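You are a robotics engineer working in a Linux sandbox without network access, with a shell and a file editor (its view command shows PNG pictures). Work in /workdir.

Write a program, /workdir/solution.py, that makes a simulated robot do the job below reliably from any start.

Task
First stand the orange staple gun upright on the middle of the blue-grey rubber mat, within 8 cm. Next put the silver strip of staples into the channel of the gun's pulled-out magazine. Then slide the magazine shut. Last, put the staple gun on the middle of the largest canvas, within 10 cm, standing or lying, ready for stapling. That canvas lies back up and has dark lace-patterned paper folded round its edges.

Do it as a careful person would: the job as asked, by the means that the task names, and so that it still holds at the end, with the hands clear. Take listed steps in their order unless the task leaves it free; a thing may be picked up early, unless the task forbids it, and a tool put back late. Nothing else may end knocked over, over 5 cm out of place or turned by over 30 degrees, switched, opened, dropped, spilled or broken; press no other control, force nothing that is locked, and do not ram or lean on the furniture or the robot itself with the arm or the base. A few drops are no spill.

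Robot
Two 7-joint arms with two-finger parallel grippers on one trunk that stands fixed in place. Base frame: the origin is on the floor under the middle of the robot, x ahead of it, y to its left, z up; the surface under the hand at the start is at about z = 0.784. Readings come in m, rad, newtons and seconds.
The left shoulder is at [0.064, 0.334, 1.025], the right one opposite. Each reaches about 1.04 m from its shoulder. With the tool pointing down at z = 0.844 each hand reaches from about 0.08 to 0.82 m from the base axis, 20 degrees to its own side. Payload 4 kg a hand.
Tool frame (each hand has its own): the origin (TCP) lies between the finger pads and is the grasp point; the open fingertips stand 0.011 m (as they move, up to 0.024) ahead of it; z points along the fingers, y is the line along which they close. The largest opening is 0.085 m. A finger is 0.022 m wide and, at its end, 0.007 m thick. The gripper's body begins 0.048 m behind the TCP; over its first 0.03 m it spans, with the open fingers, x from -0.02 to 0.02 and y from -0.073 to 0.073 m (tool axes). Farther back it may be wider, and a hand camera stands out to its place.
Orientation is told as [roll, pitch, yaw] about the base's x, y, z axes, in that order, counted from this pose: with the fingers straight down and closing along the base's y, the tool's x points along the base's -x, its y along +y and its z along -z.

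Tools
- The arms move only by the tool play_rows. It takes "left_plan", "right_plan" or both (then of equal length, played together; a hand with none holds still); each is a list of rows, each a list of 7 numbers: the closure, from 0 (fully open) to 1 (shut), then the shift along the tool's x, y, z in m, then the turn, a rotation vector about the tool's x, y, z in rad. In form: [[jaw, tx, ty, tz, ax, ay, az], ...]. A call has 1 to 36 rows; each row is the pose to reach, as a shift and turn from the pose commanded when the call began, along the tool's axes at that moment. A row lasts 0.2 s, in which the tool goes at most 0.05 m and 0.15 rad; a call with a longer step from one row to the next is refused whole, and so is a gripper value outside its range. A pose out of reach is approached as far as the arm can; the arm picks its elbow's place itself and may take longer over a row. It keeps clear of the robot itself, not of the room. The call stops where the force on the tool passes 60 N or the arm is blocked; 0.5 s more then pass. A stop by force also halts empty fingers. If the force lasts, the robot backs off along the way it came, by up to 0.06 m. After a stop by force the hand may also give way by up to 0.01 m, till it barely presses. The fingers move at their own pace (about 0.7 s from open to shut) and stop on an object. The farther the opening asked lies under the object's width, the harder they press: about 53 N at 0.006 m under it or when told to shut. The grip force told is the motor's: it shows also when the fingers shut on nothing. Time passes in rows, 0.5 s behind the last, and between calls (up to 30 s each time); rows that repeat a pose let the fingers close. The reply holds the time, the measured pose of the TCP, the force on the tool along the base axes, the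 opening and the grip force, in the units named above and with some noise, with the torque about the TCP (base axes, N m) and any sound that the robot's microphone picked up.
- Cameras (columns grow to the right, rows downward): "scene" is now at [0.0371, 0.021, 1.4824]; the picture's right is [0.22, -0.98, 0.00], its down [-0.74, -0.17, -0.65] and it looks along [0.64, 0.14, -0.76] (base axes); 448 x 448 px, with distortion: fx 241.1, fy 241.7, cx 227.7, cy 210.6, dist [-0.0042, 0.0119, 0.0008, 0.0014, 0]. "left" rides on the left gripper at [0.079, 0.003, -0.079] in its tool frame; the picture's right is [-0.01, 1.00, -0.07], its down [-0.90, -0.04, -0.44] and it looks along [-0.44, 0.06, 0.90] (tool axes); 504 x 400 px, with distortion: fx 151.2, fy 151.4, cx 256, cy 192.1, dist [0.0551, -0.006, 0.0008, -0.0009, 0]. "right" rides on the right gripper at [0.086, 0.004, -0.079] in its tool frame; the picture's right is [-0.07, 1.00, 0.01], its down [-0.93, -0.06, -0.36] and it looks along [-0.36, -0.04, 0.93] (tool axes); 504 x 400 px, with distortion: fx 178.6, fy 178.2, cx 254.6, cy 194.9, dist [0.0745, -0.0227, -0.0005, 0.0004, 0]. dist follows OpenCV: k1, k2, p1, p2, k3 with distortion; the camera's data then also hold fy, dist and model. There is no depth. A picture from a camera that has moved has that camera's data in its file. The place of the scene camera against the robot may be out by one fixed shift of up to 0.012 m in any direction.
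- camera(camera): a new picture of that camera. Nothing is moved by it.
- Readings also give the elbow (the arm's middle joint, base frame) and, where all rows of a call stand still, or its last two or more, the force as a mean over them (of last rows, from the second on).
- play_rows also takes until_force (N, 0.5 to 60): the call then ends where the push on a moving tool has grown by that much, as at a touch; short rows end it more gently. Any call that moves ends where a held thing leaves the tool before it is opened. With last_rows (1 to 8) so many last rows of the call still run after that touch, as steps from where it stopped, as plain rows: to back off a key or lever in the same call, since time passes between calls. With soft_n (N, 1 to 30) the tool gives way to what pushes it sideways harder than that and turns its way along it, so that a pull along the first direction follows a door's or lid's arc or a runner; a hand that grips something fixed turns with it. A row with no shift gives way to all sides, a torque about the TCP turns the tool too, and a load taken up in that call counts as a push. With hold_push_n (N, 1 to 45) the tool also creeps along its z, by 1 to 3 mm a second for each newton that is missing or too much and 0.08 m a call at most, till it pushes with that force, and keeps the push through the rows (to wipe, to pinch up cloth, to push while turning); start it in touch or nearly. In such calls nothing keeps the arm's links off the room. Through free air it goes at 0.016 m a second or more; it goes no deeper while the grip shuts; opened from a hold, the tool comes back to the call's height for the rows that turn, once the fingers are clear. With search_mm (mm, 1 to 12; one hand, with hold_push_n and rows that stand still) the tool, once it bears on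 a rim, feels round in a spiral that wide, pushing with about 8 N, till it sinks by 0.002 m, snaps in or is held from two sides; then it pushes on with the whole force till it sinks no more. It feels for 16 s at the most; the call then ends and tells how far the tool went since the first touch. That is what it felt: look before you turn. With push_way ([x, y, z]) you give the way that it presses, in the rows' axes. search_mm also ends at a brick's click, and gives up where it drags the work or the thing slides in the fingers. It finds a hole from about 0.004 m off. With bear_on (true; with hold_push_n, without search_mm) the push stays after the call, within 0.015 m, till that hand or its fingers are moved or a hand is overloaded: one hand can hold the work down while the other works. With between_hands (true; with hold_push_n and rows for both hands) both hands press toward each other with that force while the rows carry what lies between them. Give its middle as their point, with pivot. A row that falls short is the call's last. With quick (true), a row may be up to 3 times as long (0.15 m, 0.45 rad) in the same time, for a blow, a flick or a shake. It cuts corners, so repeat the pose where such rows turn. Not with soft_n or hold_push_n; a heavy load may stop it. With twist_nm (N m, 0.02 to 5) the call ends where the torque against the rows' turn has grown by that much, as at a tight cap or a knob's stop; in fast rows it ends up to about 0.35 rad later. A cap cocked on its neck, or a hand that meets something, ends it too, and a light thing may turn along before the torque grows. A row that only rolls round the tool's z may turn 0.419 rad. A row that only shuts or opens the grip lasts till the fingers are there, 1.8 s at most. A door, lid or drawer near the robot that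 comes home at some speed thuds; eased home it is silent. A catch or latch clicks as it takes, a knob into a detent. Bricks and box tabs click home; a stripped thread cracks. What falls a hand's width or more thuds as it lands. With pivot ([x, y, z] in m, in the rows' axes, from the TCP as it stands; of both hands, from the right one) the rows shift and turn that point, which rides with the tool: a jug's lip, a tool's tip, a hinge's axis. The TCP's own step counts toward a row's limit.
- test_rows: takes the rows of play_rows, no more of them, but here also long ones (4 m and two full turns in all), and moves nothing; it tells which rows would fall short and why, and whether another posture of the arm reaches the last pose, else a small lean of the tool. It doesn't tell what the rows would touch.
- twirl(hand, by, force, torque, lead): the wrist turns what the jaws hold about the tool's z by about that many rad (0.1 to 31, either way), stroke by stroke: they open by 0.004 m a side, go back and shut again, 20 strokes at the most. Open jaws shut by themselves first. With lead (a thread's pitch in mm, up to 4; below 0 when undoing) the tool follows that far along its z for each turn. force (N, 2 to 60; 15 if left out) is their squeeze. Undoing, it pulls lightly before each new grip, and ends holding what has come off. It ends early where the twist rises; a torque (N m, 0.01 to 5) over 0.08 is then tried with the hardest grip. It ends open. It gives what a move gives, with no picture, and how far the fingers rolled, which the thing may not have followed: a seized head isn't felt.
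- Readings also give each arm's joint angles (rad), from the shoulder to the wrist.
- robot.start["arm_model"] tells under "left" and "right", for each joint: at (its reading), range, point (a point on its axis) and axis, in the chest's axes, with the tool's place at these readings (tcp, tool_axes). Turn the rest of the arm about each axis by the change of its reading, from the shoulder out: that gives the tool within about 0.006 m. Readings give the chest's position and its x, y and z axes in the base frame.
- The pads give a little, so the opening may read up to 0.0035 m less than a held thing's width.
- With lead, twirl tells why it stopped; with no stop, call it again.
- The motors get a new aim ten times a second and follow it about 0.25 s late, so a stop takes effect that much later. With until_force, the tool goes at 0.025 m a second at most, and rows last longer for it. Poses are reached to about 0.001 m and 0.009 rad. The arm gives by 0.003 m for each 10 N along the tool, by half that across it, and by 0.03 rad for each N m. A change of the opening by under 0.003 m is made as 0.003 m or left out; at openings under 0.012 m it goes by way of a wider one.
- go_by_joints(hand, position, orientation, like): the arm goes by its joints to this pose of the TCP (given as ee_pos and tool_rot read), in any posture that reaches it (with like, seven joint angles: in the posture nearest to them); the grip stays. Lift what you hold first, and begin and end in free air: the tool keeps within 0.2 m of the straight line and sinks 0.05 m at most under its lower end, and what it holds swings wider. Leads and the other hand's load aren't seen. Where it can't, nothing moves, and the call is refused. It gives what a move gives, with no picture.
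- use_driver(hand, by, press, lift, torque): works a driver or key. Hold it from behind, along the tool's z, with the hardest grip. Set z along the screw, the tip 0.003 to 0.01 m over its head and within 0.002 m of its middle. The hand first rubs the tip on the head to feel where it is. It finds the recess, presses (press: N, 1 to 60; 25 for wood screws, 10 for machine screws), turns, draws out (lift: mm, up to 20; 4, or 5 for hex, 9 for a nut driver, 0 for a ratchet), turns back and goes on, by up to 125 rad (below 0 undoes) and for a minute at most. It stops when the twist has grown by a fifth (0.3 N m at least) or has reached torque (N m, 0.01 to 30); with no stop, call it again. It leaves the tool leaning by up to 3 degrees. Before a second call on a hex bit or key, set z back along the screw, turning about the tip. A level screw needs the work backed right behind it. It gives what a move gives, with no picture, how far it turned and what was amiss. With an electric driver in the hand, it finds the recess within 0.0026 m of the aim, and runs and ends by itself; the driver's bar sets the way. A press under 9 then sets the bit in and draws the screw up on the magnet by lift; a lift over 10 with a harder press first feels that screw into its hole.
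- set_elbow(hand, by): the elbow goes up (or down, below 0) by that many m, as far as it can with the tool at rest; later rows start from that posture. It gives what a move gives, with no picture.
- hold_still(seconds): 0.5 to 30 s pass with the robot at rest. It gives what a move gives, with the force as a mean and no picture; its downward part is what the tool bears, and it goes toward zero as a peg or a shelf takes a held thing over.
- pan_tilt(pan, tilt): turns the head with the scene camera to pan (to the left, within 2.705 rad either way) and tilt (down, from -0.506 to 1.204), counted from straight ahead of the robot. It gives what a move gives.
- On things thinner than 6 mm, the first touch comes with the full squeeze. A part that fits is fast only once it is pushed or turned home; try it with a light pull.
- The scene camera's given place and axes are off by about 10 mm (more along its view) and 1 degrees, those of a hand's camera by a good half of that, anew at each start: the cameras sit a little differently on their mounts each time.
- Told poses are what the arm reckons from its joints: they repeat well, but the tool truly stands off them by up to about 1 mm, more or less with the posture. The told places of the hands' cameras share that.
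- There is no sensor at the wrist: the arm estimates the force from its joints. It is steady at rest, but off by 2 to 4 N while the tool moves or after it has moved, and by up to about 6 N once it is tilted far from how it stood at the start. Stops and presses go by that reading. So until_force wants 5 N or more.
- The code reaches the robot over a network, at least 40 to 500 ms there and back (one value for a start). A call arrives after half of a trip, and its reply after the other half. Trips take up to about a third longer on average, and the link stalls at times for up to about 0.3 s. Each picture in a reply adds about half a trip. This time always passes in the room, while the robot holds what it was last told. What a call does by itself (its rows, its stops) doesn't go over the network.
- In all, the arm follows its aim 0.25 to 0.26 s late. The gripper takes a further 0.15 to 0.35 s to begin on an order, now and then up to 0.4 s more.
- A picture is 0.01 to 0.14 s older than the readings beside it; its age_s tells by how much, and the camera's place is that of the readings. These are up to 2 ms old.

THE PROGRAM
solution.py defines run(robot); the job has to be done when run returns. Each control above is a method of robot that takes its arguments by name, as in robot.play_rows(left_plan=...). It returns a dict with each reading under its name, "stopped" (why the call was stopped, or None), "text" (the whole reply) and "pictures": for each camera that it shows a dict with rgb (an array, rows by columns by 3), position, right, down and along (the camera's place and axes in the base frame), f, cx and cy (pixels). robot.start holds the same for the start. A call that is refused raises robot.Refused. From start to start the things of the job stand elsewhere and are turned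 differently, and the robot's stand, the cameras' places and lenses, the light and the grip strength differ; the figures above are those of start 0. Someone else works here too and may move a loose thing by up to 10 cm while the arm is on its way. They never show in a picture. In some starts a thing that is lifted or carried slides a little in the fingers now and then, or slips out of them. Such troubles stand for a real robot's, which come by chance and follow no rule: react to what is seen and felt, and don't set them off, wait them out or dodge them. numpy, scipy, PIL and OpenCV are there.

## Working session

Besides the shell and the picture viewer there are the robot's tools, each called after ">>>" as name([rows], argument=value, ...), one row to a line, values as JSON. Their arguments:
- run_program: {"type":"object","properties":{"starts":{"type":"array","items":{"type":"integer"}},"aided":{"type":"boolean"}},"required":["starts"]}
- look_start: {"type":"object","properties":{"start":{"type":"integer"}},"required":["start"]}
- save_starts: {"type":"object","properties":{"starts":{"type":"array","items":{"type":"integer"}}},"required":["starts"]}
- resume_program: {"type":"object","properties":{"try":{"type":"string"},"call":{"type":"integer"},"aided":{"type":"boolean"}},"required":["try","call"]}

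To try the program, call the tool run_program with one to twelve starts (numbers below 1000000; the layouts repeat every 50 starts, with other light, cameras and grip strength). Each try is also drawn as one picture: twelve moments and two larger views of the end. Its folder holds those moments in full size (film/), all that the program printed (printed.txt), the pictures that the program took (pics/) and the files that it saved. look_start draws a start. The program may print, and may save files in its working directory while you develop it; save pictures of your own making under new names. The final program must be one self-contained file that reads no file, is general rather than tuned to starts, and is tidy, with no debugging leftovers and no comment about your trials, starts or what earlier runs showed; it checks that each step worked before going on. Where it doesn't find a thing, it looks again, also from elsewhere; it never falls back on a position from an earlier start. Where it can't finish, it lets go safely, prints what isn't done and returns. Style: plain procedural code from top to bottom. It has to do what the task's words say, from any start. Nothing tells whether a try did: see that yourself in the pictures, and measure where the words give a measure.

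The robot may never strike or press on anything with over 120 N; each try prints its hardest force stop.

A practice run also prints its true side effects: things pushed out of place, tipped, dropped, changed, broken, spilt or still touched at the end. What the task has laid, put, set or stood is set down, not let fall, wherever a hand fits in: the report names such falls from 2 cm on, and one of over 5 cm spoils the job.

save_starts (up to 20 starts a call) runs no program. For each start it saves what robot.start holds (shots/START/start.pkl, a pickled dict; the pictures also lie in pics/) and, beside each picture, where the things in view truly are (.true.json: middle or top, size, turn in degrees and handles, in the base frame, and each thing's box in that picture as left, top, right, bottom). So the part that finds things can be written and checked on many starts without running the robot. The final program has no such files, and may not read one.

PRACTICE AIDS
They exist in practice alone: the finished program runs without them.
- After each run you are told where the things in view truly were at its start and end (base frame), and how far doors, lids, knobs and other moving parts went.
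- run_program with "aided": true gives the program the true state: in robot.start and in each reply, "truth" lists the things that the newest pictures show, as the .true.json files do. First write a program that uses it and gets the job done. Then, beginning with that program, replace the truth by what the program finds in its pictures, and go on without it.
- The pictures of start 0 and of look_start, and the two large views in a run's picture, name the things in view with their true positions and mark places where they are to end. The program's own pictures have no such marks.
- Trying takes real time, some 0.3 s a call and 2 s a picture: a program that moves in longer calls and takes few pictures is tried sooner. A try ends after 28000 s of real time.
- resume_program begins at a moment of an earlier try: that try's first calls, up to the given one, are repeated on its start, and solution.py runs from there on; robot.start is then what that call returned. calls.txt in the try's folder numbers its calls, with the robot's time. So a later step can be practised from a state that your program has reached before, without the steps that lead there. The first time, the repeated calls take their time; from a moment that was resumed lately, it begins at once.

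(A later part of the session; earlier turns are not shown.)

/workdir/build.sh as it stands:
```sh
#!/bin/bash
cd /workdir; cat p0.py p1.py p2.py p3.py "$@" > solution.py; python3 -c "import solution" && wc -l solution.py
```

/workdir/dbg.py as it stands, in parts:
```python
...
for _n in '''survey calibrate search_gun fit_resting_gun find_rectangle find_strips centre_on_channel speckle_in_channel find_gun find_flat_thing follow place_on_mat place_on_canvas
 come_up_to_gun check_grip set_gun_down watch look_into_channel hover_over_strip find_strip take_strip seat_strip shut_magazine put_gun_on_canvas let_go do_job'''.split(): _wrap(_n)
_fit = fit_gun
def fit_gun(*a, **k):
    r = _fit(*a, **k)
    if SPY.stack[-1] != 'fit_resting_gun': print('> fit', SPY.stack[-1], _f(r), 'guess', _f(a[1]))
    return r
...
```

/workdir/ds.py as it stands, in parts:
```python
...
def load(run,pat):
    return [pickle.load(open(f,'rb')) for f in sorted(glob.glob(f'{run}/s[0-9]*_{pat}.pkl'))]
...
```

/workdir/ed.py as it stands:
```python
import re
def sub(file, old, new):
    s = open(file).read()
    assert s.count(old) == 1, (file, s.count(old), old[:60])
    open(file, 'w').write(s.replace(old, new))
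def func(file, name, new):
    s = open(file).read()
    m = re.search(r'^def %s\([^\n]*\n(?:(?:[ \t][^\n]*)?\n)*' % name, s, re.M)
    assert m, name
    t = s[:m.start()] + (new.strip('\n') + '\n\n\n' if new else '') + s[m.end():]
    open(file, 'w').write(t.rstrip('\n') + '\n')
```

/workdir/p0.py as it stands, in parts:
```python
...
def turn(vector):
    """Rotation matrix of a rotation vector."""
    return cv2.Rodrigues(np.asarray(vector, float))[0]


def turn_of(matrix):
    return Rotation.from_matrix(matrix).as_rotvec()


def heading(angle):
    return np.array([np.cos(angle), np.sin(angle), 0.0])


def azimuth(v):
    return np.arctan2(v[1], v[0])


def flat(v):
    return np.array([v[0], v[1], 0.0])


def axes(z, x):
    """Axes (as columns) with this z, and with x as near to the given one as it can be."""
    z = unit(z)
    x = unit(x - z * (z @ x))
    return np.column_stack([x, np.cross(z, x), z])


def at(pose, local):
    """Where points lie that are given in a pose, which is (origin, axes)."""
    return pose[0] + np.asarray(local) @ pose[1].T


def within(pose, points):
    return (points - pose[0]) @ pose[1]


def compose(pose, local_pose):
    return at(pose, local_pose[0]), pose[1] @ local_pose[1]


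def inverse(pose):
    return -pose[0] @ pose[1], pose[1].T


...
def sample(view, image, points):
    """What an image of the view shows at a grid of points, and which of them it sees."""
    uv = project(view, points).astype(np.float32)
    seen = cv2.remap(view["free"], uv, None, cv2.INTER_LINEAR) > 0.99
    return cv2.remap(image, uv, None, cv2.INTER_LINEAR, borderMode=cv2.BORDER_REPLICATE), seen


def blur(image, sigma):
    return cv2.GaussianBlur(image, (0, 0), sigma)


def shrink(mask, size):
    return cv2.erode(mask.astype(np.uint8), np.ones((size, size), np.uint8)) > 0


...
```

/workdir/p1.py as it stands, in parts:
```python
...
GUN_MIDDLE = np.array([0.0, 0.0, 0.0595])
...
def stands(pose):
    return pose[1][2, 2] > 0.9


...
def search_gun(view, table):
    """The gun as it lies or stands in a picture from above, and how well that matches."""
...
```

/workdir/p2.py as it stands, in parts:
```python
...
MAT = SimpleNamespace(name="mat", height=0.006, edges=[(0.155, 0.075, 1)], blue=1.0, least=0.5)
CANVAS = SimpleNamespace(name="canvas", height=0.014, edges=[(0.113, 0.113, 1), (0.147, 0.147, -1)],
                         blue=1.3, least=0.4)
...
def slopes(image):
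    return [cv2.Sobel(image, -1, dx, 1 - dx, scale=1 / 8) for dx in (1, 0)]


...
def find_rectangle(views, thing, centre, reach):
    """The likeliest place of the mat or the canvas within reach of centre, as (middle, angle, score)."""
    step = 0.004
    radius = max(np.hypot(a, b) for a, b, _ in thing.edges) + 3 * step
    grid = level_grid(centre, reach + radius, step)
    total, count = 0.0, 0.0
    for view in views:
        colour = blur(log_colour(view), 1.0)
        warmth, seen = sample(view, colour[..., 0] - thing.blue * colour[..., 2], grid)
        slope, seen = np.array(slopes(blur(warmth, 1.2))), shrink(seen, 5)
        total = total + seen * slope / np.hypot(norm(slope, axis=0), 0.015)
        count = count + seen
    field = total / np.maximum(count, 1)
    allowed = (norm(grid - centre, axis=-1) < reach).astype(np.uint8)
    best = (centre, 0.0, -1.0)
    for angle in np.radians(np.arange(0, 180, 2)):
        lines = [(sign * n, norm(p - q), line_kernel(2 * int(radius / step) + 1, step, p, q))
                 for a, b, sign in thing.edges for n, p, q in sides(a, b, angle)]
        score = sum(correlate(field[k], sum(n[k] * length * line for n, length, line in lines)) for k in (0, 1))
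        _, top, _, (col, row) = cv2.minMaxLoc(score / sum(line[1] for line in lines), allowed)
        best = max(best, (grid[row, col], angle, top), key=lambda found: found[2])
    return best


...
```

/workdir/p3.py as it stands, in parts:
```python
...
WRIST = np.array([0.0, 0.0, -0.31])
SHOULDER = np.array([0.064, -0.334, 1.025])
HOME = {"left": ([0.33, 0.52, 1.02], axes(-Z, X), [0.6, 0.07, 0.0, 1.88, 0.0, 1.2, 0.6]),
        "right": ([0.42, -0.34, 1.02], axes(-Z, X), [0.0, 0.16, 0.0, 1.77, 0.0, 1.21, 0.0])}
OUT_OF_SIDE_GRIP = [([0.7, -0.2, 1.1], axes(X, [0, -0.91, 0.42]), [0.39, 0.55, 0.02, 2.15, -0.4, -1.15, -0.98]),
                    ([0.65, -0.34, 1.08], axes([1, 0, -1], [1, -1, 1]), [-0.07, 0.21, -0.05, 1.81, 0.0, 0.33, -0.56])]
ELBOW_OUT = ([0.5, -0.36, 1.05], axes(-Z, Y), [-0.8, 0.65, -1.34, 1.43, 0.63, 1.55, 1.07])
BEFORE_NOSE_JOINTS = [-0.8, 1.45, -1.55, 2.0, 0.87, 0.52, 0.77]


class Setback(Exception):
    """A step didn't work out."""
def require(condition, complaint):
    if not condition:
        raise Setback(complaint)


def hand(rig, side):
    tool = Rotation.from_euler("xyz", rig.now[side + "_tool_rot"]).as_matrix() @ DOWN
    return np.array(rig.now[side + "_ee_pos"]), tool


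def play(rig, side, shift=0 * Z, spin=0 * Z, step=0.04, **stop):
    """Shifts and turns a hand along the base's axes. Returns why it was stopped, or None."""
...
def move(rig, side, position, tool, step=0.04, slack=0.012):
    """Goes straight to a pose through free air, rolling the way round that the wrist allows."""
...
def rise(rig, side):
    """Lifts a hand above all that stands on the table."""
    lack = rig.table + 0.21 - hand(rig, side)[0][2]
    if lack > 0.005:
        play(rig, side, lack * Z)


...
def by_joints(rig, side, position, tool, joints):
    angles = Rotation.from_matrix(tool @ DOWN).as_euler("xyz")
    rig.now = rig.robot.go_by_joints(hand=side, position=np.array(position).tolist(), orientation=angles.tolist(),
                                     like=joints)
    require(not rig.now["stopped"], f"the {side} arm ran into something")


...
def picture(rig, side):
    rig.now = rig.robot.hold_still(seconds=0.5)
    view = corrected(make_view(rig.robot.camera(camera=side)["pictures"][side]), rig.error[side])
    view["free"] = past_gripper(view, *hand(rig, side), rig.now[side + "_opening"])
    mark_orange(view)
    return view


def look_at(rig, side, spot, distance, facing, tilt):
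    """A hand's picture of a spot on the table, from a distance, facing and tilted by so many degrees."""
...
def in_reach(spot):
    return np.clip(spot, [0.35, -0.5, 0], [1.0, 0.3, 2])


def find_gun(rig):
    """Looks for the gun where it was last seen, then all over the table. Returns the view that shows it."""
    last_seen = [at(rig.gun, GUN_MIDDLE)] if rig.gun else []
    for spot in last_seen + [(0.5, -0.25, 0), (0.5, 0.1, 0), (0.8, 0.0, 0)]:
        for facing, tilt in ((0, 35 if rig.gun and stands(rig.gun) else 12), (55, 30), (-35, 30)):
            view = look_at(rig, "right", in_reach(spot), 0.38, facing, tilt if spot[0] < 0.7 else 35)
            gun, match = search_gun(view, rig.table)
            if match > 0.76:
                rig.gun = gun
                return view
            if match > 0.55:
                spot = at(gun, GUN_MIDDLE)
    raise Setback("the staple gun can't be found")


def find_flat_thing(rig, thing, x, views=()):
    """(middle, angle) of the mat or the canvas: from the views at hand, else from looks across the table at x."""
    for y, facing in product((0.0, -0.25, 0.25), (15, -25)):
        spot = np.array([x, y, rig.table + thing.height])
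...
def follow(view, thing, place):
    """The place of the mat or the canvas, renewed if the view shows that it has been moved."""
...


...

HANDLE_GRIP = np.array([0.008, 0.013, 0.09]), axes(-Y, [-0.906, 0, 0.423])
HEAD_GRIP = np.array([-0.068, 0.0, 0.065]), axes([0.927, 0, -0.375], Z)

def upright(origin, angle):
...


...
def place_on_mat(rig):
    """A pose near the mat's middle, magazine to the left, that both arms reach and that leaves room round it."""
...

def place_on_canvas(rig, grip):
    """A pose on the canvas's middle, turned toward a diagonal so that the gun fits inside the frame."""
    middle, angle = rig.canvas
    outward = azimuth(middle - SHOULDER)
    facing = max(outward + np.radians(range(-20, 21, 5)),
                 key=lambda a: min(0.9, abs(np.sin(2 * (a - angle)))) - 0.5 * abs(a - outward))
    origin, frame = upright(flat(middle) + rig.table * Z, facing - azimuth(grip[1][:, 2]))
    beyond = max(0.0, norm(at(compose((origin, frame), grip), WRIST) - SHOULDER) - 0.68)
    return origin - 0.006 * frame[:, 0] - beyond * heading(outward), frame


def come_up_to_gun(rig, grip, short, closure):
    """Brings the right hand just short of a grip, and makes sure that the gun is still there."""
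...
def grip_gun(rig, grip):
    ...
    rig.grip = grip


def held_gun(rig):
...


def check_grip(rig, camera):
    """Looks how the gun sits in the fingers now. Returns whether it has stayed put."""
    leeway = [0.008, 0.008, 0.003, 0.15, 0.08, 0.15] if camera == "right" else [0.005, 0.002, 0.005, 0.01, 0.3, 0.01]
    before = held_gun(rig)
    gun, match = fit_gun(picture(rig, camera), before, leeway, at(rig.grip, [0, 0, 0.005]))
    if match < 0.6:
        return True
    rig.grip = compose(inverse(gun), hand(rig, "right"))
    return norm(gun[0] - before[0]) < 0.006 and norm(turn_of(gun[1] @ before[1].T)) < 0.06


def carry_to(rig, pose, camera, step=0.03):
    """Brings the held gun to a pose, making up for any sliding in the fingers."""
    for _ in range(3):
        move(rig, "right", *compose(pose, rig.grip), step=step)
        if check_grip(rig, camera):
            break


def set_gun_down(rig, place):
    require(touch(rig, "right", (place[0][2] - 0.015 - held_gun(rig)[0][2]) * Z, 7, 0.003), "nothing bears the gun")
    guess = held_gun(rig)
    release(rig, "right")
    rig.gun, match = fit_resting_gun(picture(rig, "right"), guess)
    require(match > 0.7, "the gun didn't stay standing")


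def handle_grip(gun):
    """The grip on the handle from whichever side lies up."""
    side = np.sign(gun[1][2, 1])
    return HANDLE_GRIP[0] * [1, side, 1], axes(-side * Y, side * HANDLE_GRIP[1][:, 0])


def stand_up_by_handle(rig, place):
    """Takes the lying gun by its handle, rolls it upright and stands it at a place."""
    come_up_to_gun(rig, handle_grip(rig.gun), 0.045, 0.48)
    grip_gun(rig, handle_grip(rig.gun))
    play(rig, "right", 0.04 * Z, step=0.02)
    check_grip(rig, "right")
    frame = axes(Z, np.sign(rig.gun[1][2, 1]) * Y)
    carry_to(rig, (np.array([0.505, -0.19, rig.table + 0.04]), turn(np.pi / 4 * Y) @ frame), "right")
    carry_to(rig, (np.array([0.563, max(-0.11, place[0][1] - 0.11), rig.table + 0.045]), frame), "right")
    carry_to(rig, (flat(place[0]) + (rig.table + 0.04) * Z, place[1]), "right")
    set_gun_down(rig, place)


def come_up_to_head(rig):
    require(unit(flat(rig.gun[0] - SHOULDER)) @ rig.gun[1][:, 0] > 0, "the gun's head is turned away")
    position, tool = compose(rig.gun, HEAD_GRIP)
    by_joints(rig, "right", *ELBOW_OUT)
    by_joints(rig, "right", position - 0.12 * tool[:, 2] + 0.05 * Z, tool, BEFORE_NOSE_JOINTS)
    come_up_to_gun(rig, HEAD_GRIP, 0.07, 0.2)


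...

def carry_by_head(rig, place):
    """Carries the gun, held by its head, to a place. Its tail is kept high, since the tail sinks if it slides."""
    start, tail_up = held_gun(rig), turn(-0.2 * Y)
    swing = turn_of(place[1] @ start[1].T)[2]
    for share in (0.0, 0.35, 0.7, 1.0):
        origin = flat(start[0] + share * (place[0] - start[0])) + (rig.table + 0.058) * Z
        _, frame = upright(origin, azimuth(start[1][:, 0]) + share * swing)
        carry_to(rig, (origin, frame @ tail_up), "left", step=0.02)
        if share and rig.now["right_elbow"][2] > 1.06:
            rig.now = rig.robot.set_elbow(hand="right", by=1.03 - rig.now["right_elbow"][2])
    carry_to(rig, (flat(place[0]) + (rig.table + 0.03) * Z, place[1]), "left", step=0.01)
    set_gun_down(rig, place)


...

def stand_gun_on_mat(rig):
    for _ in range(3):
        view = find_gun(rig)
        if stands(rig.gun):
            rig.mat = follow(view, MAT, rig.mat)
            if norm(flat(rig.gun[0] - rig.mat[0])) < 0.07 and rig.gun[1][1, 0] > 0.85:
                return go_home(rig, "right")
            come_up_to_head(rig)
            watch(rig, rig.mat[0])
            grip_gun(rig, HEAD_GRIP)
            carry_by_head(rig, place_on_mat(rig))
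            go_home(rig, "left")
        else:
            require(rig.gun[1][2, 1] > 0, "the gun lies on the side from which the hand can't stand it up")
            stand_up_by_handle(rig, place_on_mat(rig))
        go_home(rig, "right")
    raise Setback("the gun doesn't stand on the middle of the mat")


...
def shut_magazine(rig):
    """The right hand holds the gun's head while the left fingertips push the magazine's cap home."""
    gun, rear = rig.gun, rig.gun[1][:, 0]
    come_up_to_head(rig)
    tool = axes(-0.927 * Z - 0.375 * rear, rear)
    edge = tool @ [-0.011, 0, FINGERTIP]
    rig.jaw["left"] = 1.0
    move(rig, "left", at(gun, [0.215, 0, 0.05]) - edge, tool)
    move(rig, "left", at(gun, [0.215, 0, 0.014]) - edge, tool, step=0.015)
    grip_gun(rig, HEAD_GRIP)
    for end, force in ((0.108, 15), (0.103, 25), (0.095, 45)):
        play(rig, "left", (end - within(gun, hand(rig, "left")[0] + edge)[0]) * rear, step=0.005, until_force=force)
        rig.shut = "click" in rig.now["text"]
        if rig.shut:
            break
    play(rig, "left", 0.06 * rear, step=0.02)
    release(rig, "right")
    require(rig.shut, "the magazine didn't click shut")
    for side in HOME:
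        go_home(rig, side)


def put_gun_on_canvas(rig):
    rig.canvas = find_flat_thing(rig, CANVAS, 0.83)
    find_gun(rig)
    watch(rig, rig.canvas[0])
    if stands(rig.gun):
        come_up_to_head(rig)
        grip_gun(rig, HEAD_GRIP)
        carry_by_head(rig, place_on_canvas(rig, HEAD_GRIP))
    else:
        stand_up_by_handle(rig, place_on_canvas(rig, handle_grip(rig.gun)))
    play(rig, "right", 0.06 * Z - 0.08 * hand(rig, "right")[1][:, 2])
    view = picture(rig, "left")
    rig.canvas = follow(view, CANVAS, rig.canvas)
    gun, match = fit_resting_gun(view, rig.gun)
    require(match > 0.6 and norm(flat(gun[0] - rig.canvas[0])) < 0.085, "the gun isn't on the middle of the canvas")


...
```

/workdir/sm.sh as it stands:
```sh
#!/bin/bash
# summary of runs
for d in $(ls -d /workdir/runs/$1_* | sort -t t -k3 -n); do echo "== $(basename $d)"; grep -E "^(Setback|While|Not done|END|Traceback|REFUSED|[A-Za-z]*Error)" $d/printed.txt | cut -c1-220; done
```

```bash
cd /workdir && python3 - <<'EOF'
from ed import *
sub('p2.py', '''        slope, seen = np.array(slopes(blur(warmth, 1.2))), shrink(seen, 5)
''', '''        seen = shrink(seen & (sample(view, view["to_orange"], grid)[0] > 0), 5)
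        slope = np.array(slopes(blur(warmth, 1.2)))
''')
func('p3.py', 'find_gun', '''
def find_gun(rig):
    """Looks for the gun where it was last seen, then all over the table. Returns the view that shows it."""
    last_seen = [at(rig.gun, GUN_MIDDLE)] if rig.gun else []
    looks = [(0.0, 0, 12), (-0.15, 70, 20), (0.0, -35, 30)]
    if rig.gun and stands(rig.gun):
        looks = looks[1:] + looks[:1]
    for spot in last_seen + [(0.5, -0.25, 0), (0.5, 0.1, 0), (0.8, 0.0, 0)]:
        for ahead, facing, tilt in looks:
            view = look_at(rig, "right", in_reach(spot) + ahead * X, 0.38, facing, tilt if spot[0] < 0.68 else 35)
            gun, match = search_gun(view, rig.table)
            if match > 0.74:
                rig.gun = gun
                return view
            if match > 0.55:
                spot = at(gun, GUN_MIDDLE)
    raise Setback("the staple gun can't be found")
''')
sub('p3.py', '''BEFORE_NOSE_JOINTS = [-0.8, 1.45, -1.55, 2.0, 0.87, 0.52, 0.77]
''', '''BEFORE_NOSE_JOINTS = [-0.8, 1.45, -1.55, 2.0, 0.87, 0.52, 0.77]
BESIDE_GUN_JOINTS = [1.58, 0.7, -0.15, 2.15, -1.67, -1.7, -0.85]
''')
func('p3.py', 'check_grip', '''
def check_grip(rig):
    """Looks how the gun sits in the fingers now. Returns whether it has stayed put."""
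    before = held_gun(rig)
    gun, match = fit_gun(picture(rig, "right"), before, [0.008, 0.008, 0.003, 0.15, 0.08, 0.15], at(rig.grip, 0.005 * Z))
    if match < 0.6:
        return True
    rig.grip = compose(inverse(gun), hand(rig, "right"))
    return norm(gun[0] - before[0]) < 0.006 and norm(turn_of(gun[1] @ before[1].T)) < 0.06
''')
func('p3.py', 'carry_to', '''
def carry_to(rig, origin, frame):
    """Carries the gun low over the table to a spot, making up for any sliding in the fingers."""
    for _ in range(3):
        move(rig, "right", *compose((flat(origin) + (rig.table + CARRY_HEIGHT) * Z, frame), rig.grip), step=0.025)
        if check_grip(rig):
            break
''')
func('p3.py', 'handle_grip', '''
def near_side(gun):
    """Which side of the gun, 1 or -1, lies up or faces the right arm."""
    return np.sign(within(gun, SHOULDER + 0.5 * Z)[1])


def handle_grip(gun):
    side = near_side(gun)
    return np.array([0.008, side * 0.013, 0.09]), axes(-side * Y, side * np.array([-0.906, 0, 0.423]))
''')
sub('p3.py', '''HANDLE_GRIP = np.array([0.008, 0.013, 0.09]), axes(-Y, [-0.906, 0, 0.423])
''', '''CARRY_HEIGHT = 0.046
''')
func('p3.py', 'stand_up_by_handle', '''
def move_gun(rig, place):
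    """Takes the gun by its handle, rolls it upright if it lies, and stands it at a place."""
    grip = handle_grip(rig.gun)
    if stands(rig.gun):
        for posture in OUT_OF_SIDE_GRIP[::-1]:
            by_joints(rig, "right", *posture)
        position, tool = compose(rig.gun, grip)
        by_joints(rig, "right", over_side_grip(rig, position - 0.06 * tool[:, 2]), tool, BESIDE_GUN_JOINTS)
    come_up_to_gun(rig, grip, 0.05, 0.48)
    grip_gun(rig, grip)
    play(rig, "right", 0.04 * Z, step=0.02)
    check_grip(rig)
    if not stands(rig.gun):
        frame = axes(Z, near_side(rig.gun) * Y)
        carry_to(rig, [0.505, -0.19], turn(np.pi / 4 * Y) @ frame)
        carry_to(rig, [0.563, max(-0.11, place[0][1] - 0.11)], frame)
    origin, frame = held_gun(rig)
    for share in np.linspace(0, 1, 2 + int(norm(place[0] - origin) / 0.2))[1:]:
        carry_to(rig, origin + share * (place[0] - origin), turn(share * turn_of(place[1] @ frame.T)) @ frame)
    set_gun_down(rig, place)
    go_home(rig, "right")
''')
func('p3.py', 'go_home', '''
def over_side_grip(rig, position):
    """A point above position where the right arm can hold its tool level without cramping."""
    return np.array([min(position[0], 0.75), max(position[1], -0.02), rig.table + 0.28])


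def go_home(rig, side):
    rise(rig, side)
    position, tool = hand(rig, side)
    if side == "right" and tool[2, 2] > -0.6 and tool[2, 0] < 0.7:
        move(rig, side, over_side_grip(rig, position), tool, slack=1)
        for posture in OUT_OF_SIDE_GRIP:
            by_joints(rig, side, *posture)
    elif side == "right" and tool[2, 2] > -0.6:
        by_joints(rig, side, *ELBOW_OUT)
    if norm(position - HOME[side][0]) > 0.005:
        by_joints(rig, side, *HOME[side])
''')
func('p3.py', 'watch', '')
func('p3.py', 'carry_by_head', '')
func('p3.py', 'come_up_to_head', '')
func('p3.py', 'place_on_canvas', '''
def place_on_canvas(rig):
    """A pose on the canvas's middle, turned toward a diagonal so that the gun fits inside the frame."""
    (middle, angle), grip = rig.canvas, handle_grip(rig.gun)
    outward = azimuth(middle - SHOULDER)
    facing = max(outward + np.radians(range(-20, 21, 5)),
                 key=lambda a: min(0.9, abs(np.sin(2 * (a - angle)))) - 0.5 * abs(a - outward))
    origin, frame = upright(flat(middle) + rig.table * Z, facing - azimuth(grip[1][:, 2]))
    beyond = max(0.0, norm(at(compose((origin, frame), grip), WRIST) - SHOULDER) - 0.7)
    return origin - 0.006 * frame[:, 0] - beyond * heading(outward), frame
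''')
func('p3.py', 'stand_gun_on_mat', '''
def stand_gun_on_mat(rig):
    for _ in range(3):
        rig.mat = follow(find_gun(rig), MAT, rig.mat)
        if stands(rig.gun) and norm(flat(rig.gun[0] - rig.mat[0])) < 0.07 and rig.gun[1][1, 0] > 0.85:
            return go_home(rig, "right")
        require(near_side(rig.gun) > 0, "the gun can't be stood up with its magazine toward the left hand")
        move_gun(rig, place_on_mat(rig))
    raise Setback("the gun doesn't stand on the middle of the mat")
''')
sub('p3.py', '''    gun, rear = rig.gun, rig.gun[1][:, 0]
    come_up_to_head(rig)
''', '''    gun, rear = rig.gun, rig.gun[1][:, 0]
    position, tool = compose(gun, HEAD_GRIP)
    by_joints(rig, "right", *ELBOW_OUT)
    by_joints(rig, "right", position - 0.12 * tool[:, 2] + 0.05 * Z, tool, BEFORE_NOSE_JOINTS)
    come_up_to_gun(rig, HEAD_GRIP, 0.07, 0.2)
''')
func('p3.py', 'put_gun_on_canvas', '''
def put_gun_on_canvas(rig):
    rig.canvas = find_flat_thing(rig, CANVAS, 0.83)
    for _ in range(3):
        rig.canvas = follow(find_gun(rig), CANVAS, rig.canvas)
        if norm(flat(at(rig.gun, GUN_MIDDLE) - rig.canvas[0])) < 0.07:
            return go_home(rig, "right")
        go_home(rig, "right")
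        move_gun(rig, place_on_canvas(rig))
    raise Setback("the gun isn't on the middle of the canvas")
''')
sub('dbg.py', 'set_gun_down watch', 'set_gun_down')
EOF
./build.sh dbg.py
```

```text
1122 solution.py
```

>>> run_program(starts=[5,3,14,19], aided=true)

```text
start 5: the program ran to its end; ended at 517 s after 268 calls; force stops 0; side effects: none; picture: runs/017_start5/film.png
truly, at the start (base frame, m): staple gun middle [0.54, -0.257, 0.804], turned 163.0 degrees; iron rest top [0.397, -0.047, 0.795], turned 103.0 degrees; strip of staples middle [0.466, 0.155, 0.793], turned 171.0 degrees; staple channel top [0.488, -0.11, 0.807], turned 163.0 degrees; staple magazine middle [0.493, -0.093, 0.807], slid to 0.0949 (shut 0.0, open 0.095); large canvas middle [0.982, 0.049, 0.798], turned 93.0 degrees; staple gun lever middle [0.617, -0.254, 0.802], turned to -0.0 degrees (shut 0.0, open 27.0); silicone iron rest middle [0.397, -0.047, 0.792], turned 103.0 degrees
truly, at the end (base frame, m): staple gun middle [0.961, 0.046, 0.85], turned 38.0 degrees; iron rest top [0.397, -0.047, 0.795], turned 103.0 degrees; strip of staples middle [12.748, -31.25, -99.987], turned -178.0 degrees; staple channel top [0.93, 0.086, 0.794], turned 38.0 degrees; staple magazine middle [0.919, 0.099, 0.798], slid to 0.0 (shut 0.0, open 0.095); large canvas middle [0.965, 0.05, 0.798], turned 98.0 degrees; staple box middle [0.61, 0.555, 0.799], turned -112.0 degrees; staple lifter middle [0.664, 0.456, 0.8], turned -10.0 degrees; silicone iron rest middle [0.397, -0.047, 0.792], turned 103.0 degrees; pine offcut middle [0.581, 0.712, 0.799], turned -26.0 degrees
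truly, parts that move: staple magazine slides from 0 (shut) to 95 (open) mm: 94.9 at the start, 0 to 94.9 on the way, 0 at the end; staple gun lever turns from 0 (shut) to 27 (open) degrees: -0 at the start, -0 to -0 on the way, -0 at the end

start 3: the program ran to its end; ended at 380 s after 193 calls; force stops 0; side effects: none; picture: runs/017_start3/film.png
truly, at the start (base frame, m): staple gun middle [0.504, -0.235, 0.803], turned 163.0 degrees; iron rest top [0.414, -0.015, 0.791], turned -6.0 degrees; strip of staples middle [0.32, 0.171, 0.79], turned -49.0 degrees; staple channel top [0.441, -0.092, 0.81], turned 163.0 degrees; staple magazine middle [0.445, -0.075, 0.81], slid to 0.095 (shut 0.0, open 0.095); large canvas middle [0.748, -0.145, 0.794], turned 7.0 degrees; silicone iron rest middle [0.414, -0.015, 0.789], turned -6.0 degrees; staple gun lever middle [0.581, -0.226, 0.798], turned to -0.0 degrees (shut 0.0, open 27.0); small canvas middle [0.669, -0.638, 0.795], turned -83.0 degrees; teal dotted cotton middle [0.67, -0.638, 0.786], its own corners [[0.518, -0.517, 0.786], [0.548, -0.786, 0.786], [0.818, -0.757, 0.786], [0.787, -0.488, 0.787]], 100% lying open; black lace paper middle [0.749, -0.143, 0.79], its own corners [[0.633, -0.313, 0.803], [0.918, -0.268, 0.808], [0.881, 0.026, 0.786], [0.595, -0.01, 0.805]], 87% lying open
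truly, at the end (base frame, m): staple gun middle [0.719, -0.149, 0.847], turned 35.0 degrees; iron rest top [0.414, -0.015, 0.791], turned -6.0 degrees; strip of staples middle [15.122, -30.168, -99.99], turned -1.0 degrees; staple channel top [0.689, -0.107, 0.791], turned 35.0 degrees; staple magazine middle [0.679, -0.093, 0.795], slid to 0.0 (shut 0.0, open 0.095); large canvas middle [0.748, -0.145, 0.794], turned 7.0 degrees; staple box middle [0.5, 0.576, 0.796], turned -50.0 degrees; staple lifter middle [0.579, 0.475, 0.797], turned 18.0 degrees; pine offcut middle [0.507, 0.741, 0.796], turned -15.0 degrees; staple gun lever middle [0.715, -0.144, 0.924], turned to -0.0 degrees (shut 0.0, open 27.0); silicone iron rest middle [0.414, -0.015, 0.789], turned -6.0 degrees; sanding block middle [0.518, 0.822, 0.801], turned -2.0 degrees; black lace paper middle [0.749, -0.143, 0.79], its own corners [[0.634, -0.314, 0.803], [0.918, -0.269, 0.808], [0.881, 0.026, 0.786], [0.595, -0.01, 0.804]], 87% lying open; small canvas middle [0.669, -0.638, 0.795], turned -83.0 degrees
truly, parts that move: staple magazine slides from 0 (shut) to 95 (open) mm: 95 at the start, -0 to 95 on the way, 0 at the end; staple gun lever turns from 0 (shut) to 27 (open) degrees: -0 at the start, -0 to -0 on the way, -0 at the end

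start 14: the program ran to its end; ended at 672 s after 419 calls; force stops 0; side effects: staple gun was dropped, not set down; picture: runs/017_start14/film.png
truly, at the start (base frame, m): staple gun middle [0.525, -0.284, 0.799], turned -162.0 degrees; iron rest top [0.349, -0.02, 0.79], turned -177.0 degrees; strip of staples middle [0.475, 0.16, 0.789], turned -26.0 degrees; staple channel top [0.475, -0.135, 0.799], turned -162.0 degrees; staple magazine middle [0.481, -0.119, 0.799], slid to 0.095 (shut 0.0, open 0.095); large canvas middle [0.903, -0.057, 0.793], turned 84.0 degrees; staple gun lever middle [0.602, -0.282, 0.798], turned to -0.0 degrees (shut 0.0, open 27.0); silicone iron rest middle [0.349, -0.02, 0.788], turned -177.0 degrees
truly, at the end (base frame, m): staple gun middle [0.894, -0.062, 0.846], turned 27.0 degrees; iron rest top [0.346, -0.019, 0.79], turned -178.0 degrees; strip of staples middle [12.238, -31.468, -99.991], turned -3.0 degrees; staple channel top [0.87, -0.017, 0.789], turned 27.0 degrees; staple magazine middle [0.862, -0.002, 0.794], slid to 0.0 (shut 0.0, open 0.095); large canvas middle [0.893, -0.059, 0.793], turned 87.0 degrees; staple box middle [0.601, 0.527, 0.795], turned -113.0 degrees; pine offcut middle [0.578, 0.655, 0.795], turned -9.0 degrees; staple lifter middle [0.668, 0.418, 0.796], turned -5.0 degrees; silicone iron rest middle [0.346, -0.019, 0.788], turned -178.0 degrees
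truly, parts that move: staple magazine slides from 0 (shut) to 95 (open) mm: 95 at the start, 0 to 95 on the way, 0 at the end; staple gun lever turns from 0 (shut) to 27 (open) degrees: -0 at the start, -0 to -0 on the way, -0 at the end

start 19: the program ran to its end; ended at 353 s after 182 calls; force stops 0; side effects: none; picture: runs/017_start19/film.png
truly, at the start (base frame, m): staple gun middle [0.487, -0.215, 0.791], turned -180.0 degrees; iron rest top [0.456, 0.072, 0.781], turned -14.0 degrees; strip of staples middle [0.303, 0.129, 0.78], turned -153.0 degrees; staple channel top [0.394, -0.09, 0.794], turned -180.0 degrees; staple magazine middle [0.394, -0.073, 0.794], slid to 0.0948 (shut 0.0, open 0.095); large canvas middle [0.795, 0.039, 0.784], turned 76.0 degrees; silicone iron rest middle [0.456, 0.072, 0.779], turned -14.0 degrees; staple gun lever middle [0.56, -0.189, 0.789], turned to -0.0 degrees (shut 0.0, open 27.0)
truly, at the end (base frame, m): staple gun middle [0.793, 0.04, 0.837], turned 27.0 degrees; iron rest top [0.456, 0.071, 0.781], turned -14.0 degrees; strip of staples middle [13.731, -30.778, -100.0], turned -180.0 degrees; staple channel top [0.77, 0.086, 0.78], turned 27.0 degrees; staple magazine middle [0.762, 0.101, 0.785], slid to 0.0 (shut 0.0, open 0.095); large canvas middle [0.795, 0.039, 0.784], turned 76.0 degrees; staple lifter middle [0.581, 0.498, 0.787], turned -6.0 degrees; staple box middle [0.525, 0.597, 0.786], turned -89.0 degrees; pine offcut middle [0.49, 0.729, 0.786], turned 37.0 degrees; small canvas middle [0.622, -0.627, 0.784], turned -86.0 degrees; teal dotted cotton middle [0.622, -0.628, 0.776], its own corners [[0.476, -0.5, 0.776], [0.494, -0.77, 0.776], [0.765,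 -0.753, 0.776], [0.747, -0.483, 0.777]], 100% lying open
truly, parts that move: staple magazine slides from 0 (shut) to 95 (open) mm: 94.8 at the start, 0 to 94.9 on the way, 0 at the end; staple gun lever turns from 0 (shut) to 27 (open) degrees: -0 at the start, -0 to -0 on the way, -0 at the end
```

```bash
cd /workdir && ./sm.sh 017; cat > lg.sh <<'EOF'
#!/bin/bash
# lg.sh run from to : compact log between call numbers
awk -v a=$2 -v b=$3 '/^   [0-9]+ /{n=$1} n>=a && n<=b' /workdir/runs/$1/printed.txt | sed 's/ silic.*large/ large/; s/strip \[[^]]*\] [^ ]*//; s/play_r //; s/stopped in row/row/; s/ (right hand)//; s/ (left hand)//' | grep -v -E "^> .* (None|view|True|False) [0-9.]*s$" | cut -c1-${4:-190}
EOF
chmod +x lg.sh; ./lg.sh 017_start5 222 268
```

```text
== 017_start3
END t 380.2 calls 193
== 017_start5
Setback while putting the gun on the canvas: the right hand ran into something
Setback while putting the gun on the canvas: the right hand fell short
END t 517.2 calls 268
== 017_start14
Setback while standing the gun on the mat: the gun is no longer where it was seen
Setback while putting the gun on the canvas: the staple gun can't be found
Setback while putting the gun on the canvas: the staple gun can't be found
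Setback while putting the gun on the canvas: the staple gun can't be found
END t 671.9 calls 419
== 017_start19
END t 352.9 calls 182
   222 go_by_ R t422 [0.6498, -0.3397, 1.0801] F[2.1, 1.9, -0.6] o0.0464/0 q[-0.07  0.21 -0.05  1.81 -0.03  0.33 -0.56] el1.44   
   223 go_by_ R t426 [0.4203, -0.3402, 1.0201] F[0.0, 0.4, -2.0] o0.0464/0 q[-0.03  0.16  0.    1.77 -0.    1.21  0.04] el1.44   
   224 R t429 [0.6234, -0.0562, 1.0548] F[0.9, 1.4, -1.0] o0.0853/0 q[ 0.46  0.39 -0.09  1.53  0.32  0.65 -0.47] el1.41   
   226 pic right TRUE ([ 0.395  -0.067   0.7945] rpy[ 0.  0. 90.])  large [0.965, 0.05, 0.798] 98.0/0
> find_flat_thing/find_rectangle ([0.958  0.052  0.8036] 0.1396 0.7298) 0.5s
   227 R t434 [0.7708, 0.0031, 1.0209] F[-0.4, 1.9, -1.0] o0.0853/0 q[ 0.45  0.8  -0.1   0.92  0.28  0.84 -0.36] el1.32   
   229 pic right TRUE ([ 0.395  -0.067   0.7945] rpy[ 0.  0. 90.])  large [0.965, 0.05, 0.798] 98.0/0
> find_flat_thing/find_rectangle ([0.962  0.052  0.8036] 0.1396 0.9055) 0.5s
> put_gun_on_canvas/find_flat_thing ([0.962  0.052  0.8036] 0.1396) 1.1s
   230 R t440 [0.2016, -0.1881, 1.0638] F[1.3, 0.8, -0.5] o0.0853/0 q[-0.03 -0.5  -0.17  2.19 -0.41  1.3   1.17] el1.39   
   232 pic right TRUE ([ 0.395  -0.067   0.7945] rpy[ 0.  0. 90.])  large [0.965, 0.05, 0.798] 98.0/0
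> find_gun/search_gun (([ 0.3961 -0.0669  0.7949] rpy[-0.5 -0.7 90. ]) 0.9136) 0.3s
> follow/find_rectangle ([0.958  0.044  0.8036] 0.0000 0.0000) 0.3s
> follow/find_rectangle ([0.986  0.104  0.8036] 1.5359 0.0000) 0.3s
> put_gun_on_canvas/follow ([0.962  0.052  0.8036] 0.1396) 0.6s
   233 go_by_ R t447 [0.4206, -0.34, 1.0201] F[-1.0, 1.8, -0.8] o0.0853/0 q[-0.06  0.16 -0.03  1.77  0.    1.21  0.03] el1.44   
> put_gun_on_canvas/place_on_canvas ([0.9657 0.0473 0.7896] rpy[  0.    0.  128.3]) 0.0s
   234 go_by_ R t450 [0.6507, -0.3402, 1.0797] F[-0.5, 0.8, -1.9] o0.0853/0 q[-0.06  0.22 -0.03  1.81 -0.05  0.34 -0.54] el1.44   
   235 go_by_ R t456 [0.7007, -0.2002, 1.1008] F[3.4, 1.9, -2.6] o0.0853/0 q[ 0.36  0.55 -0.01  2.14 -0.4  -1.15 -0.96] el1.38   
   236 go_by_ R t460 [0.3227, -0.0203, 1.0703] F[3.3, 3.1, -0.5] o0.0853/0 q[ 1.6   0.61 -0.16  2.3  -1.7  -1.71 -0.92] el1.37   
   237 R t462 [0.3319, -0.0607, 0.8838] F[1.9, 2.3, -1.3] o0.0443/0 q[ 1.61  1.22 -0.11  2.32 -1.69 -1.64 -1.55] el1.17   
   239 pic right TRUE ([ 0.395  -0.067   0.7945] rpy[ 0.  0. 90.])  large [0.965, 0.05, 0.798] 98.0/0
> come_up_to_gun/fit_resting_gun (([ 0.3955 -0.0673  0.7952] rpy[ 0.  -0.5 90. ]) 0.9423) 0.0s
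   240 R t467 [0.3818, -0.0591, 0.8846] F[2.9, 3.0, -3.1] o0.0443/0 q[ 1.49  1.21 -0.03  2.33 -1.53 -1.62 -1.54] el1.17 10  
   241 R t469 [0.3817, -0.0589, 0.885] F[3.1, 4.0, -0.5] o0.0259/20 q[ 1.5   1.21 -0.03  2.33 -1.53 -1.63 -1.54] el1.17   
   242 R t470 [0.3818, -0.0596, 0.9245] F[3.5, 2.3, -7.4] o0.0259/20 q[ 1.5   1.08 -0.03  2.38 -1.53 -1.62 -1.46] el1.22   
   244 pic right TRUE ([ 0.395  -0.068   0.8345] rpy[ 0.  0. 90.])  large [0.965, 0.05, 0.798] 98.0/0
> fit check_grip (([ 0.3945 -0.068   0.8346] rpy[ 0.9 -0.8 89.4]) 0.9413) guess ([ 0.3948 -0.0667  0.8344] rpy[-0.  -0.6 89.8])
   245 R t474 [0.5707, -0.0238, 0.9253] F[1.9, 2.4, -6.3] o0.0259/20 q[ 1.07  1.07  0.3   2.26 -0.68 -1.54 -1.45] el1.22   
   247 pic right TRUE ([ 0.5851 -0.0296  0.8355] rpy[  0.    0.6 102.7])  large [0.965, 0.05, 0.798] 98.0/0
> fit check_grip (([ 0.5849 -0.0295  0.8353] rpy[  0.6  -0.5 102.8]) 0.9354) guess ([ 0.5854 -0.0292  0.8353] rpy[  0.7  -0.7 102.4])
   248 R t478 [0.7592, 0.0118, 0.9272] F[3.3, 2.7, -7.2] o0.0259/20 q[ 0.76  1.13  0.45  1.76 -0.12 -1.25 -1.51] el1.20   
   250 pic right TRUE ([0.7758 0.0097 0.8375] rpy[ -0.6   0.6 115.5])  large [0.965, 0.05, 0.798] 98.0/0
> fit check_grip (([0.7756 0.0099 0.8373] rpy[ -0.2  -0.6 114.9]) 0.9504) guess ([0.7754 0.0097 0.8372] rpy[ -0.   -0.4 115.2])
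   251 R t482 [0.9477, 0.0452, 0.9156] F[2.6, 3.2, -4.7] o0.0259/20 q[ 0.42  1.42  0.46  0.8   0.4  -0.82 -1.88] el1.08   
   253 pic right TRUE ([0.9576 0.0449 0.7915] rpy[  1.7   0.  128.5])  large [0.964, 0.05, 0.798] 98.0/0
> fit check_grip (([0.9621 0.0472 0.8167] rpy[  3.7  -1.3 127.5]) 0.3948) guess ([0.9639 0.0455 0.8257] rpy[  0.6   0.2 128.4])
   254 R t486 [0.9461, 0.0451, 0.881] F[2.0, 3.5, -4.3] o0.0259/20 q[ 0.42  1.47  0.44  0.77  0.39 -0.82 -1.87] el1.06 7 row 6: the arm was blocked; the commanded pose 
   255 R t488 [0.9459, 0.0447, 0.8808] F[2.6, 3.6, -2.4] o0.0259/20 q[ 0.41  1.47  0.43  0.77  0.39 -0.82 -1.86] el1.06 7 row 5: the force on the tool changed by as muc 
   256 R t490 [0.9464, 0.044, 0.8786] F[2.5, 2.8, -1.9] o0.0457/0 q[ 0.41  1.47  0.43  0.77  0.39 -0.82 -1.86] el1.06   
   257 R t492 [0.8995, 0.0073, 0.8805] F[1.8, 3.9, -1.1] o0.0457/0 q[ 0.42  1.36  0.42  1.11  0.38 -1.03 -1.76] el1.11   
   259 pic right TRUE ([0.961  0.046  0.7905] rpy[  0.    0.  128.1])  large [0.965, 0.05, 0.798] 98.0/0
> set_gun_down/fit_resting_gun (([0.9603 0.045  0.7904] rpy[  1.2  -0.7 128.6]) 0.9254) 0.0s
   260 R t494 [0.8991, 0.0062, 0.9991] F[2.4, 3.0, -2.4] o0.0457/0 q[ 0.45  1.14  0.46  1.19  0.5  -0.94 -1.89] el1.20   
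   261 R t496 [0.749, 0.0061, 1.0693] F[3.1, 3.5, -2.1] o0.0457/0 q[ 0.61  0.79  0.47  1.78  0.43 -1.11 -1.69] el1.32   
   262 go_by_ R t499 [0.6997, -0.2004, 1.0997] F[3.8, 2.5, -2.0] o0.0457/0 q[ 0.38  0.55  0.02  2.15 -0.4  -1.16 -0.98] el1.38   
   263 go_by_ R t504 [0.6501, -0.34, 1.0797] F[1.4, 2.3, 0.0] o0.0457/0 q[-0.08  0.21 -0.06  1.81 -0.02  0.33 -0.57] el1.44   
   264 go_by_ R t508 [0.4199, -0.3399, 1.0202] F[0.3, 0.7, -0.1] o0.0457/0 q[-0.03  0.16  0.    1.77 -0.    1.21  0.03] el1.44   
   265 R t511 [0.7453, -0.136, 1.0198] F[0.2, 1.5, -0.4] o0.0853/0 q[-0.1   0.87 -0.39  0.83 -0.26  1.2   1.16] el1.30   
   267 pic right TRUE ([0.961  0.046  0.7905] rpy[  0.    0.  128.1])  large [0.965, 0.05, 0.798] 98.0/0
> find_gun/search_gun (([0.9594 0.0446 0.7937] rpy[ -0.5  -0.3 127.8]) 0.9291) 0.3s
> follow/find_rectangle ([0.962  0.052  0.8036] 0.1396 0.6410) 0.3s
> follow/find_rectangle ([0.962  0.052  0.8036] 0.1396 0.6410) 0.4s
> put_gun_on_canvas/follow ([0.962  0.052  0.8036] 0.1396) 0.6s
   268 go_by_ R t517 [0.4197, -0.3405, 1.0197] F[0.3, 1.4, -0.3] o0.0853/0 q[-0.02  0.16  0.02  1.77 -0.01  1.21  0.04] el1.44   
END t 517.2 calls 268
                                                                                                                                                                                              
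```

```bash
cd /workdir && ./lg.sh 017_start5 178 221 230 | grep -v "^> f"; python3 - <<'EOF'
import pickle,glob
for f in sorted(glob.glob('/workdir/runs/017_start5/s2*check_grip.pkl')):
    r=pickle.load(open(f,'rb')); print(f[-22:],r['right_ee_pos'],r['right_tool_rot'],r['right_joint angles'],r['stopped'])
EOF
```

```text
   178 R t325 [0.3197, -0.0602, 0.8857] F[4.6, 3.1, -3.3] o0.0464/0 q[ 1.58  1.24 -0.21  2.33 -1.71 -1.73 -1.58] el1.17   
   179 R t326 [0.3207, -0.0609, 0.9995] F[1.8, 1.8, -3.2] o0.0464/0 q[ 1.55  0.85 -0.27  2.44 -1.74 -1.75 -1.3 ] el1.30   
   180 R t328 [0.3196, -0.0196, 1.0701] F[3.5, 1.1, -3.0] o0.0464/0 q[ 1.52  0.62 -0.29  2.3  -1.7  -1.78 -0.92] el1.37   
   181 go_by_ R t332 [0.7005, -0.2, 1.1002] F[2.3, 1.3, -2.5] o0.0464/0 q[ 0.39  0.55  0.03  2.15 -0.4  -1.14 -0.98] el1.38   
   182 go_by_ R t337 [0.6503, -0.3401, 1.0805] F[1.1, 2.2, -0.3] o0.0464/0 q[-0.08  0.21 -0.06  1.81 -0.04  0.33 -0.55] el1.44   
   183 go_by_ R t341 [0.42, -0.3403, 1.0204] F[0.2, 0.2, 0.0] o0.0464/0 q[-0.03  0.16  0.    1.78  0.    1.21  0.03] el1.44   
   184 R t343 [0.6254, -0.0546, 1.0556] F[1.7, -0.1, -1.0] o0.0853/0 q[ 0.46  0.39 -0.09  1.52  0.3   0.67 -0.46] el1.41   
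   186 pic right TRUE ([ 0.394  -0.067   0.7945] rpy[ 0.  0. 90.])  large [0.973, 0.049, 0.798] 96.0/0
   187 R t347 [0.779, 0.001, 1.0196] F[0.4, 1.8, -0.5] o0.0853/0 q[ 0.44  0.82 -0.1   0.88  0.27  0.87 -0.34] el1.31   
   189 pic right TRUE ([ 0.394  -0.067   0.7945] rpy[ 0.  0. 90.])  large [0.973, 0.049, 0.798] 96.0/0
> put_gun_on_canvas/find_flat_thing ([0.97   0.052  0.8036] 0.1047) 1.1s
   190 R t353 [0.1996, -0.1872, 1.0604] F[-0.2, 0.6, -1.0] o0.0853/0 q[-0.03 -0.52 -0.18  2.21 -0.42  1.29  1.18] el1.39   
   192 pic right TRUE ([ 0.394  -0.067   0.7945] rpy[ 0.  0. 90.])  large [0.973, 0.049, 0.798] 96.0/0
> put_gun_on_canvas/follow ([0.97   0.052  0.8036] 0.1047) 0.6s
   193 go_by_ R t359 [0.4201, -0.3398, 1.0199] F[-0.1, -0.2, -0.6] o0.0853/0 q[-0.07  0.16 -0.04  1.77  0.    1.21  0.03] el1.44   
> put_gun_on_canvas/place_on_canvas ([0.9737 0.0473 0.7896] rpy[  0.    0.  128.1]) 0.0s
   194 go_by_ R t363 [0.6497, -0.3401, 1.0797] F[0.6, 2.7, -1.3] o0.0853/0 q[-0.06  0.21 -0.03  1.81 -0.06  0.33 -0.54] el1.44   
   195 go_by_ R t368 [0.7002, -0.1996, 1.1002] F[2.0, 1.1, 0.0] o0.0853/0 q[ 0.37  0.55  0.    2.15 -0.41 -1.16 -0.97] el1.38   
   196 go_by_ R t372 [0.322, -0.0204, 1.0697] F[3.4, 2.2, -1.7] o0.0853/0 q[ 1.59  0.61 -0.17  2.3  -1.7  -1.71 -0.92] el1.37   
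   197 R t374 [0.3318, -0.0605, 0.8837] F[1.8, 2.6, -2.0] o0.0443/0 q[ 1.61  1.23 -0.12  2.32 -1.69 -1.66 -1.56] el1.17   
   199 pic right TRUE ([ 0.394  -0.067   0.7945] rpy[ 0.  0. 90.])  large [0.973, 0.049, 0.798] 96.0/0
> come_up_to_gun/fit_resting_gun (([ 0.3941 -0.0668  0.7952] rpy[ 0.  -0.5 90.4]) 0.9444) 0.0s
   200 R t378 [0.381, -0.0593, 0.8857] F[2.0, 2.5, -1.1] o0.0443/0 q[ 1.5   1.21 -0.03  2.33 -1.53 -1.63 -1.54] el1.17 10  
   201 R t380 [0.3808, -0.0593, 0.8854] F[2.1, 2.1, -1.2] o0.0259/20 q[ 1.5   1.21 -0.03  2.33 -1.53 -1.63 -1.55] el1.17   
   202 R t381 [0.3806, -0.0593, 0.9257] F[2.3, 3.1, -5.3] o0.0259/20 q[ 1.49  1.09 -0.04  2.39 -1.53 -1.63 -1.47] el1.22   
   204 pic right TRUE ([ 0.3946 -0.067   0.8355] rpy[-0.6  0.  90. ])  large [0.973, 0.049, 0.798] 96.0/0
   205 R t385 [0.5719, -0.0253, 0.926] F[2.2, 2.4, -5.9] o0.0259/20 q[ 1.08  1.08  0.3   2.25 -0.69 -1.54 -1.45] el1.22   
   207 pic right TRUE ([ 0.5887 -0.0294  0.8355] rpy[ -0.6   0.6 102.7])  large [0.973, 0.049, 0.798] 96.0/0
   208 R t390 [0.7639, 0.0124, 0.926] F[2.3, 2.6, -7.4] o0.0259/19 q[ 0.74  1.13  0.44  1.74 -0.1  -1.23 -1.5 ] el1.20   
   210 pic right TRUE ([0.7808 0.0107 0.8355] rpy[ -0.6   0.6 115.5])  large [0.973, 0.049, 0.798] 96.0/0
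   211 R t394 [0.9546, 0.0444, 0.9095] F[2.6, 3.1, -5.2] o0.0259/20 q[ 0.41  1.45  0.46  0.75  0.4  -0.8  -1.88] el1.07   
Setback while putting the gun on the canvas: the right hand fell short
   212 R t397 [0.766, 0.0114, 0.9394] F[4.0, 2.6, -6.5] o0.0259/20 q[ 0.73  1.11  0.44  1.74 -0.1  -1.24 -1.5 ] el1.21   
   213 R t400 [0.5722, -0.0247, 0.9261] F[3.0, 2.8, -6.9] o0.0259/20 q[ 1.05  1.07  0.28  2.25 -0.68 -1.56 -1.42] el1.22   
   214 R t402 [0.3803, -0.0591, 0.925] F[2.0, 1.0, -6.0] o0.0259/20 q[ 1.48  1.1  -0.07  2.39 -1.52 -1.66 -1.48] el1.22   
   215 R t406 [0.381, -0.0592, 0.8859] F[2.6, 2.3, -4.3] o0.0259/20 q[ 1.48  1.22 -0.05  2.34 -1.52 -1.65 -1.55] el1.17 7 row 16: the force on the tool changed by as mu 
   216 R t407 [0.3813, -0.0593, 0.8858] F[2.7, 2.8, -3.8] o0.0259/20 q[ 1.48  1.22 -0.05  2.33 -1.52 -1.65 -1.55] el1.17 7 row 3: the force on the tool changed by as muc 
   217 R t409 [0.3806, -0.0592, 0.8853] F[3.0, 2.3, -0.4] o0.0464/0 q[ 1.48  1.22 -0.05  2.33 -1.53 -1.65 -1.55] el1.17   
   218 R t410 [0.3207, -0.0596, 0.885] F[2.0, 2.3, -3.5] o0.0464/0 q[ 1.59  1.23 -0.18  2.32 -1.72 -1.7  -1.56] el1.17   
   219 R t412 [0.3208, -0.0593, 1.0001] F[2.9, 2.6, -2.0] o0.0464/0 q[ 1.57  0.85 -0.24  2.42 -1.75 -1.74 -1.29] el1.30   
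   220 R t413 [0.3203, -0.0194, 1.069] F[2.0, 1.9, -2.4] o0.0464/0 q[ 1.54  0.62 -0.25  2.29 -1.7  -1.76 -0.93] el1.37   
   221 go_by_ R t417 [0.7003, -0.2005, 1.0998] F[2.8, 3.4, -1.6] o0.0464/0 q[ 0.39  0.55  0.02  2.15 -0.4  -1.16 -0.98] el1.38   
t5/s204_check_grip.pkl [0.3805, -0.0592, 0.9254] [-1.581, 0.429, 1.569] [1.494, 1.091, -0.04, 2.384, -1.529, -1.634, -1.473] None
t5/s207_check_grip.pkl [0.5721, -0.0249, 0.9258] [-1.588, 0.436, 1.784] [1.079, 1.08, 0.305, 2.25, -0.688, -1.543, -1.449] None
t5/s210_check_grip.pkl [0.764, 0.0121, 0.926] [-1.582, 0.428, 2.009] [0.74, 1.129, 0.438, 1.74, -0.101, -1.232, -1.504] None
t5/s244_check_grip.pkl [0.3818, -0.0596, 0.9246] [-1.576, 0.428, 1.564] [1.497, 1.087, -0.031, 2.381, -1.531, -1.618, -1.468] None
t5/s247_check_grip.pkl [0.5705, -0.0239, 0.9255] [-1.579, 0.428, 1.789] [1.075, 1.072, 0.293, 2.255, -0.684, -1.543, -1.447] None
t5/s250_check_grip.pkl [0.7592, 0.0117, 0.9272] [-1.59, 0.429, 2.002] [0.756, 1.133, 0.45, 1.756, -0.117, -1.25, -1.51] None
t5/s253_check_grip.pkl [0.9436, 0.0446, 0.8817] [-1.536, 0.429, 2.26] [0.426, 1.457, 0.459, 0.798, 0.398, -0.82, -1.887] None
```

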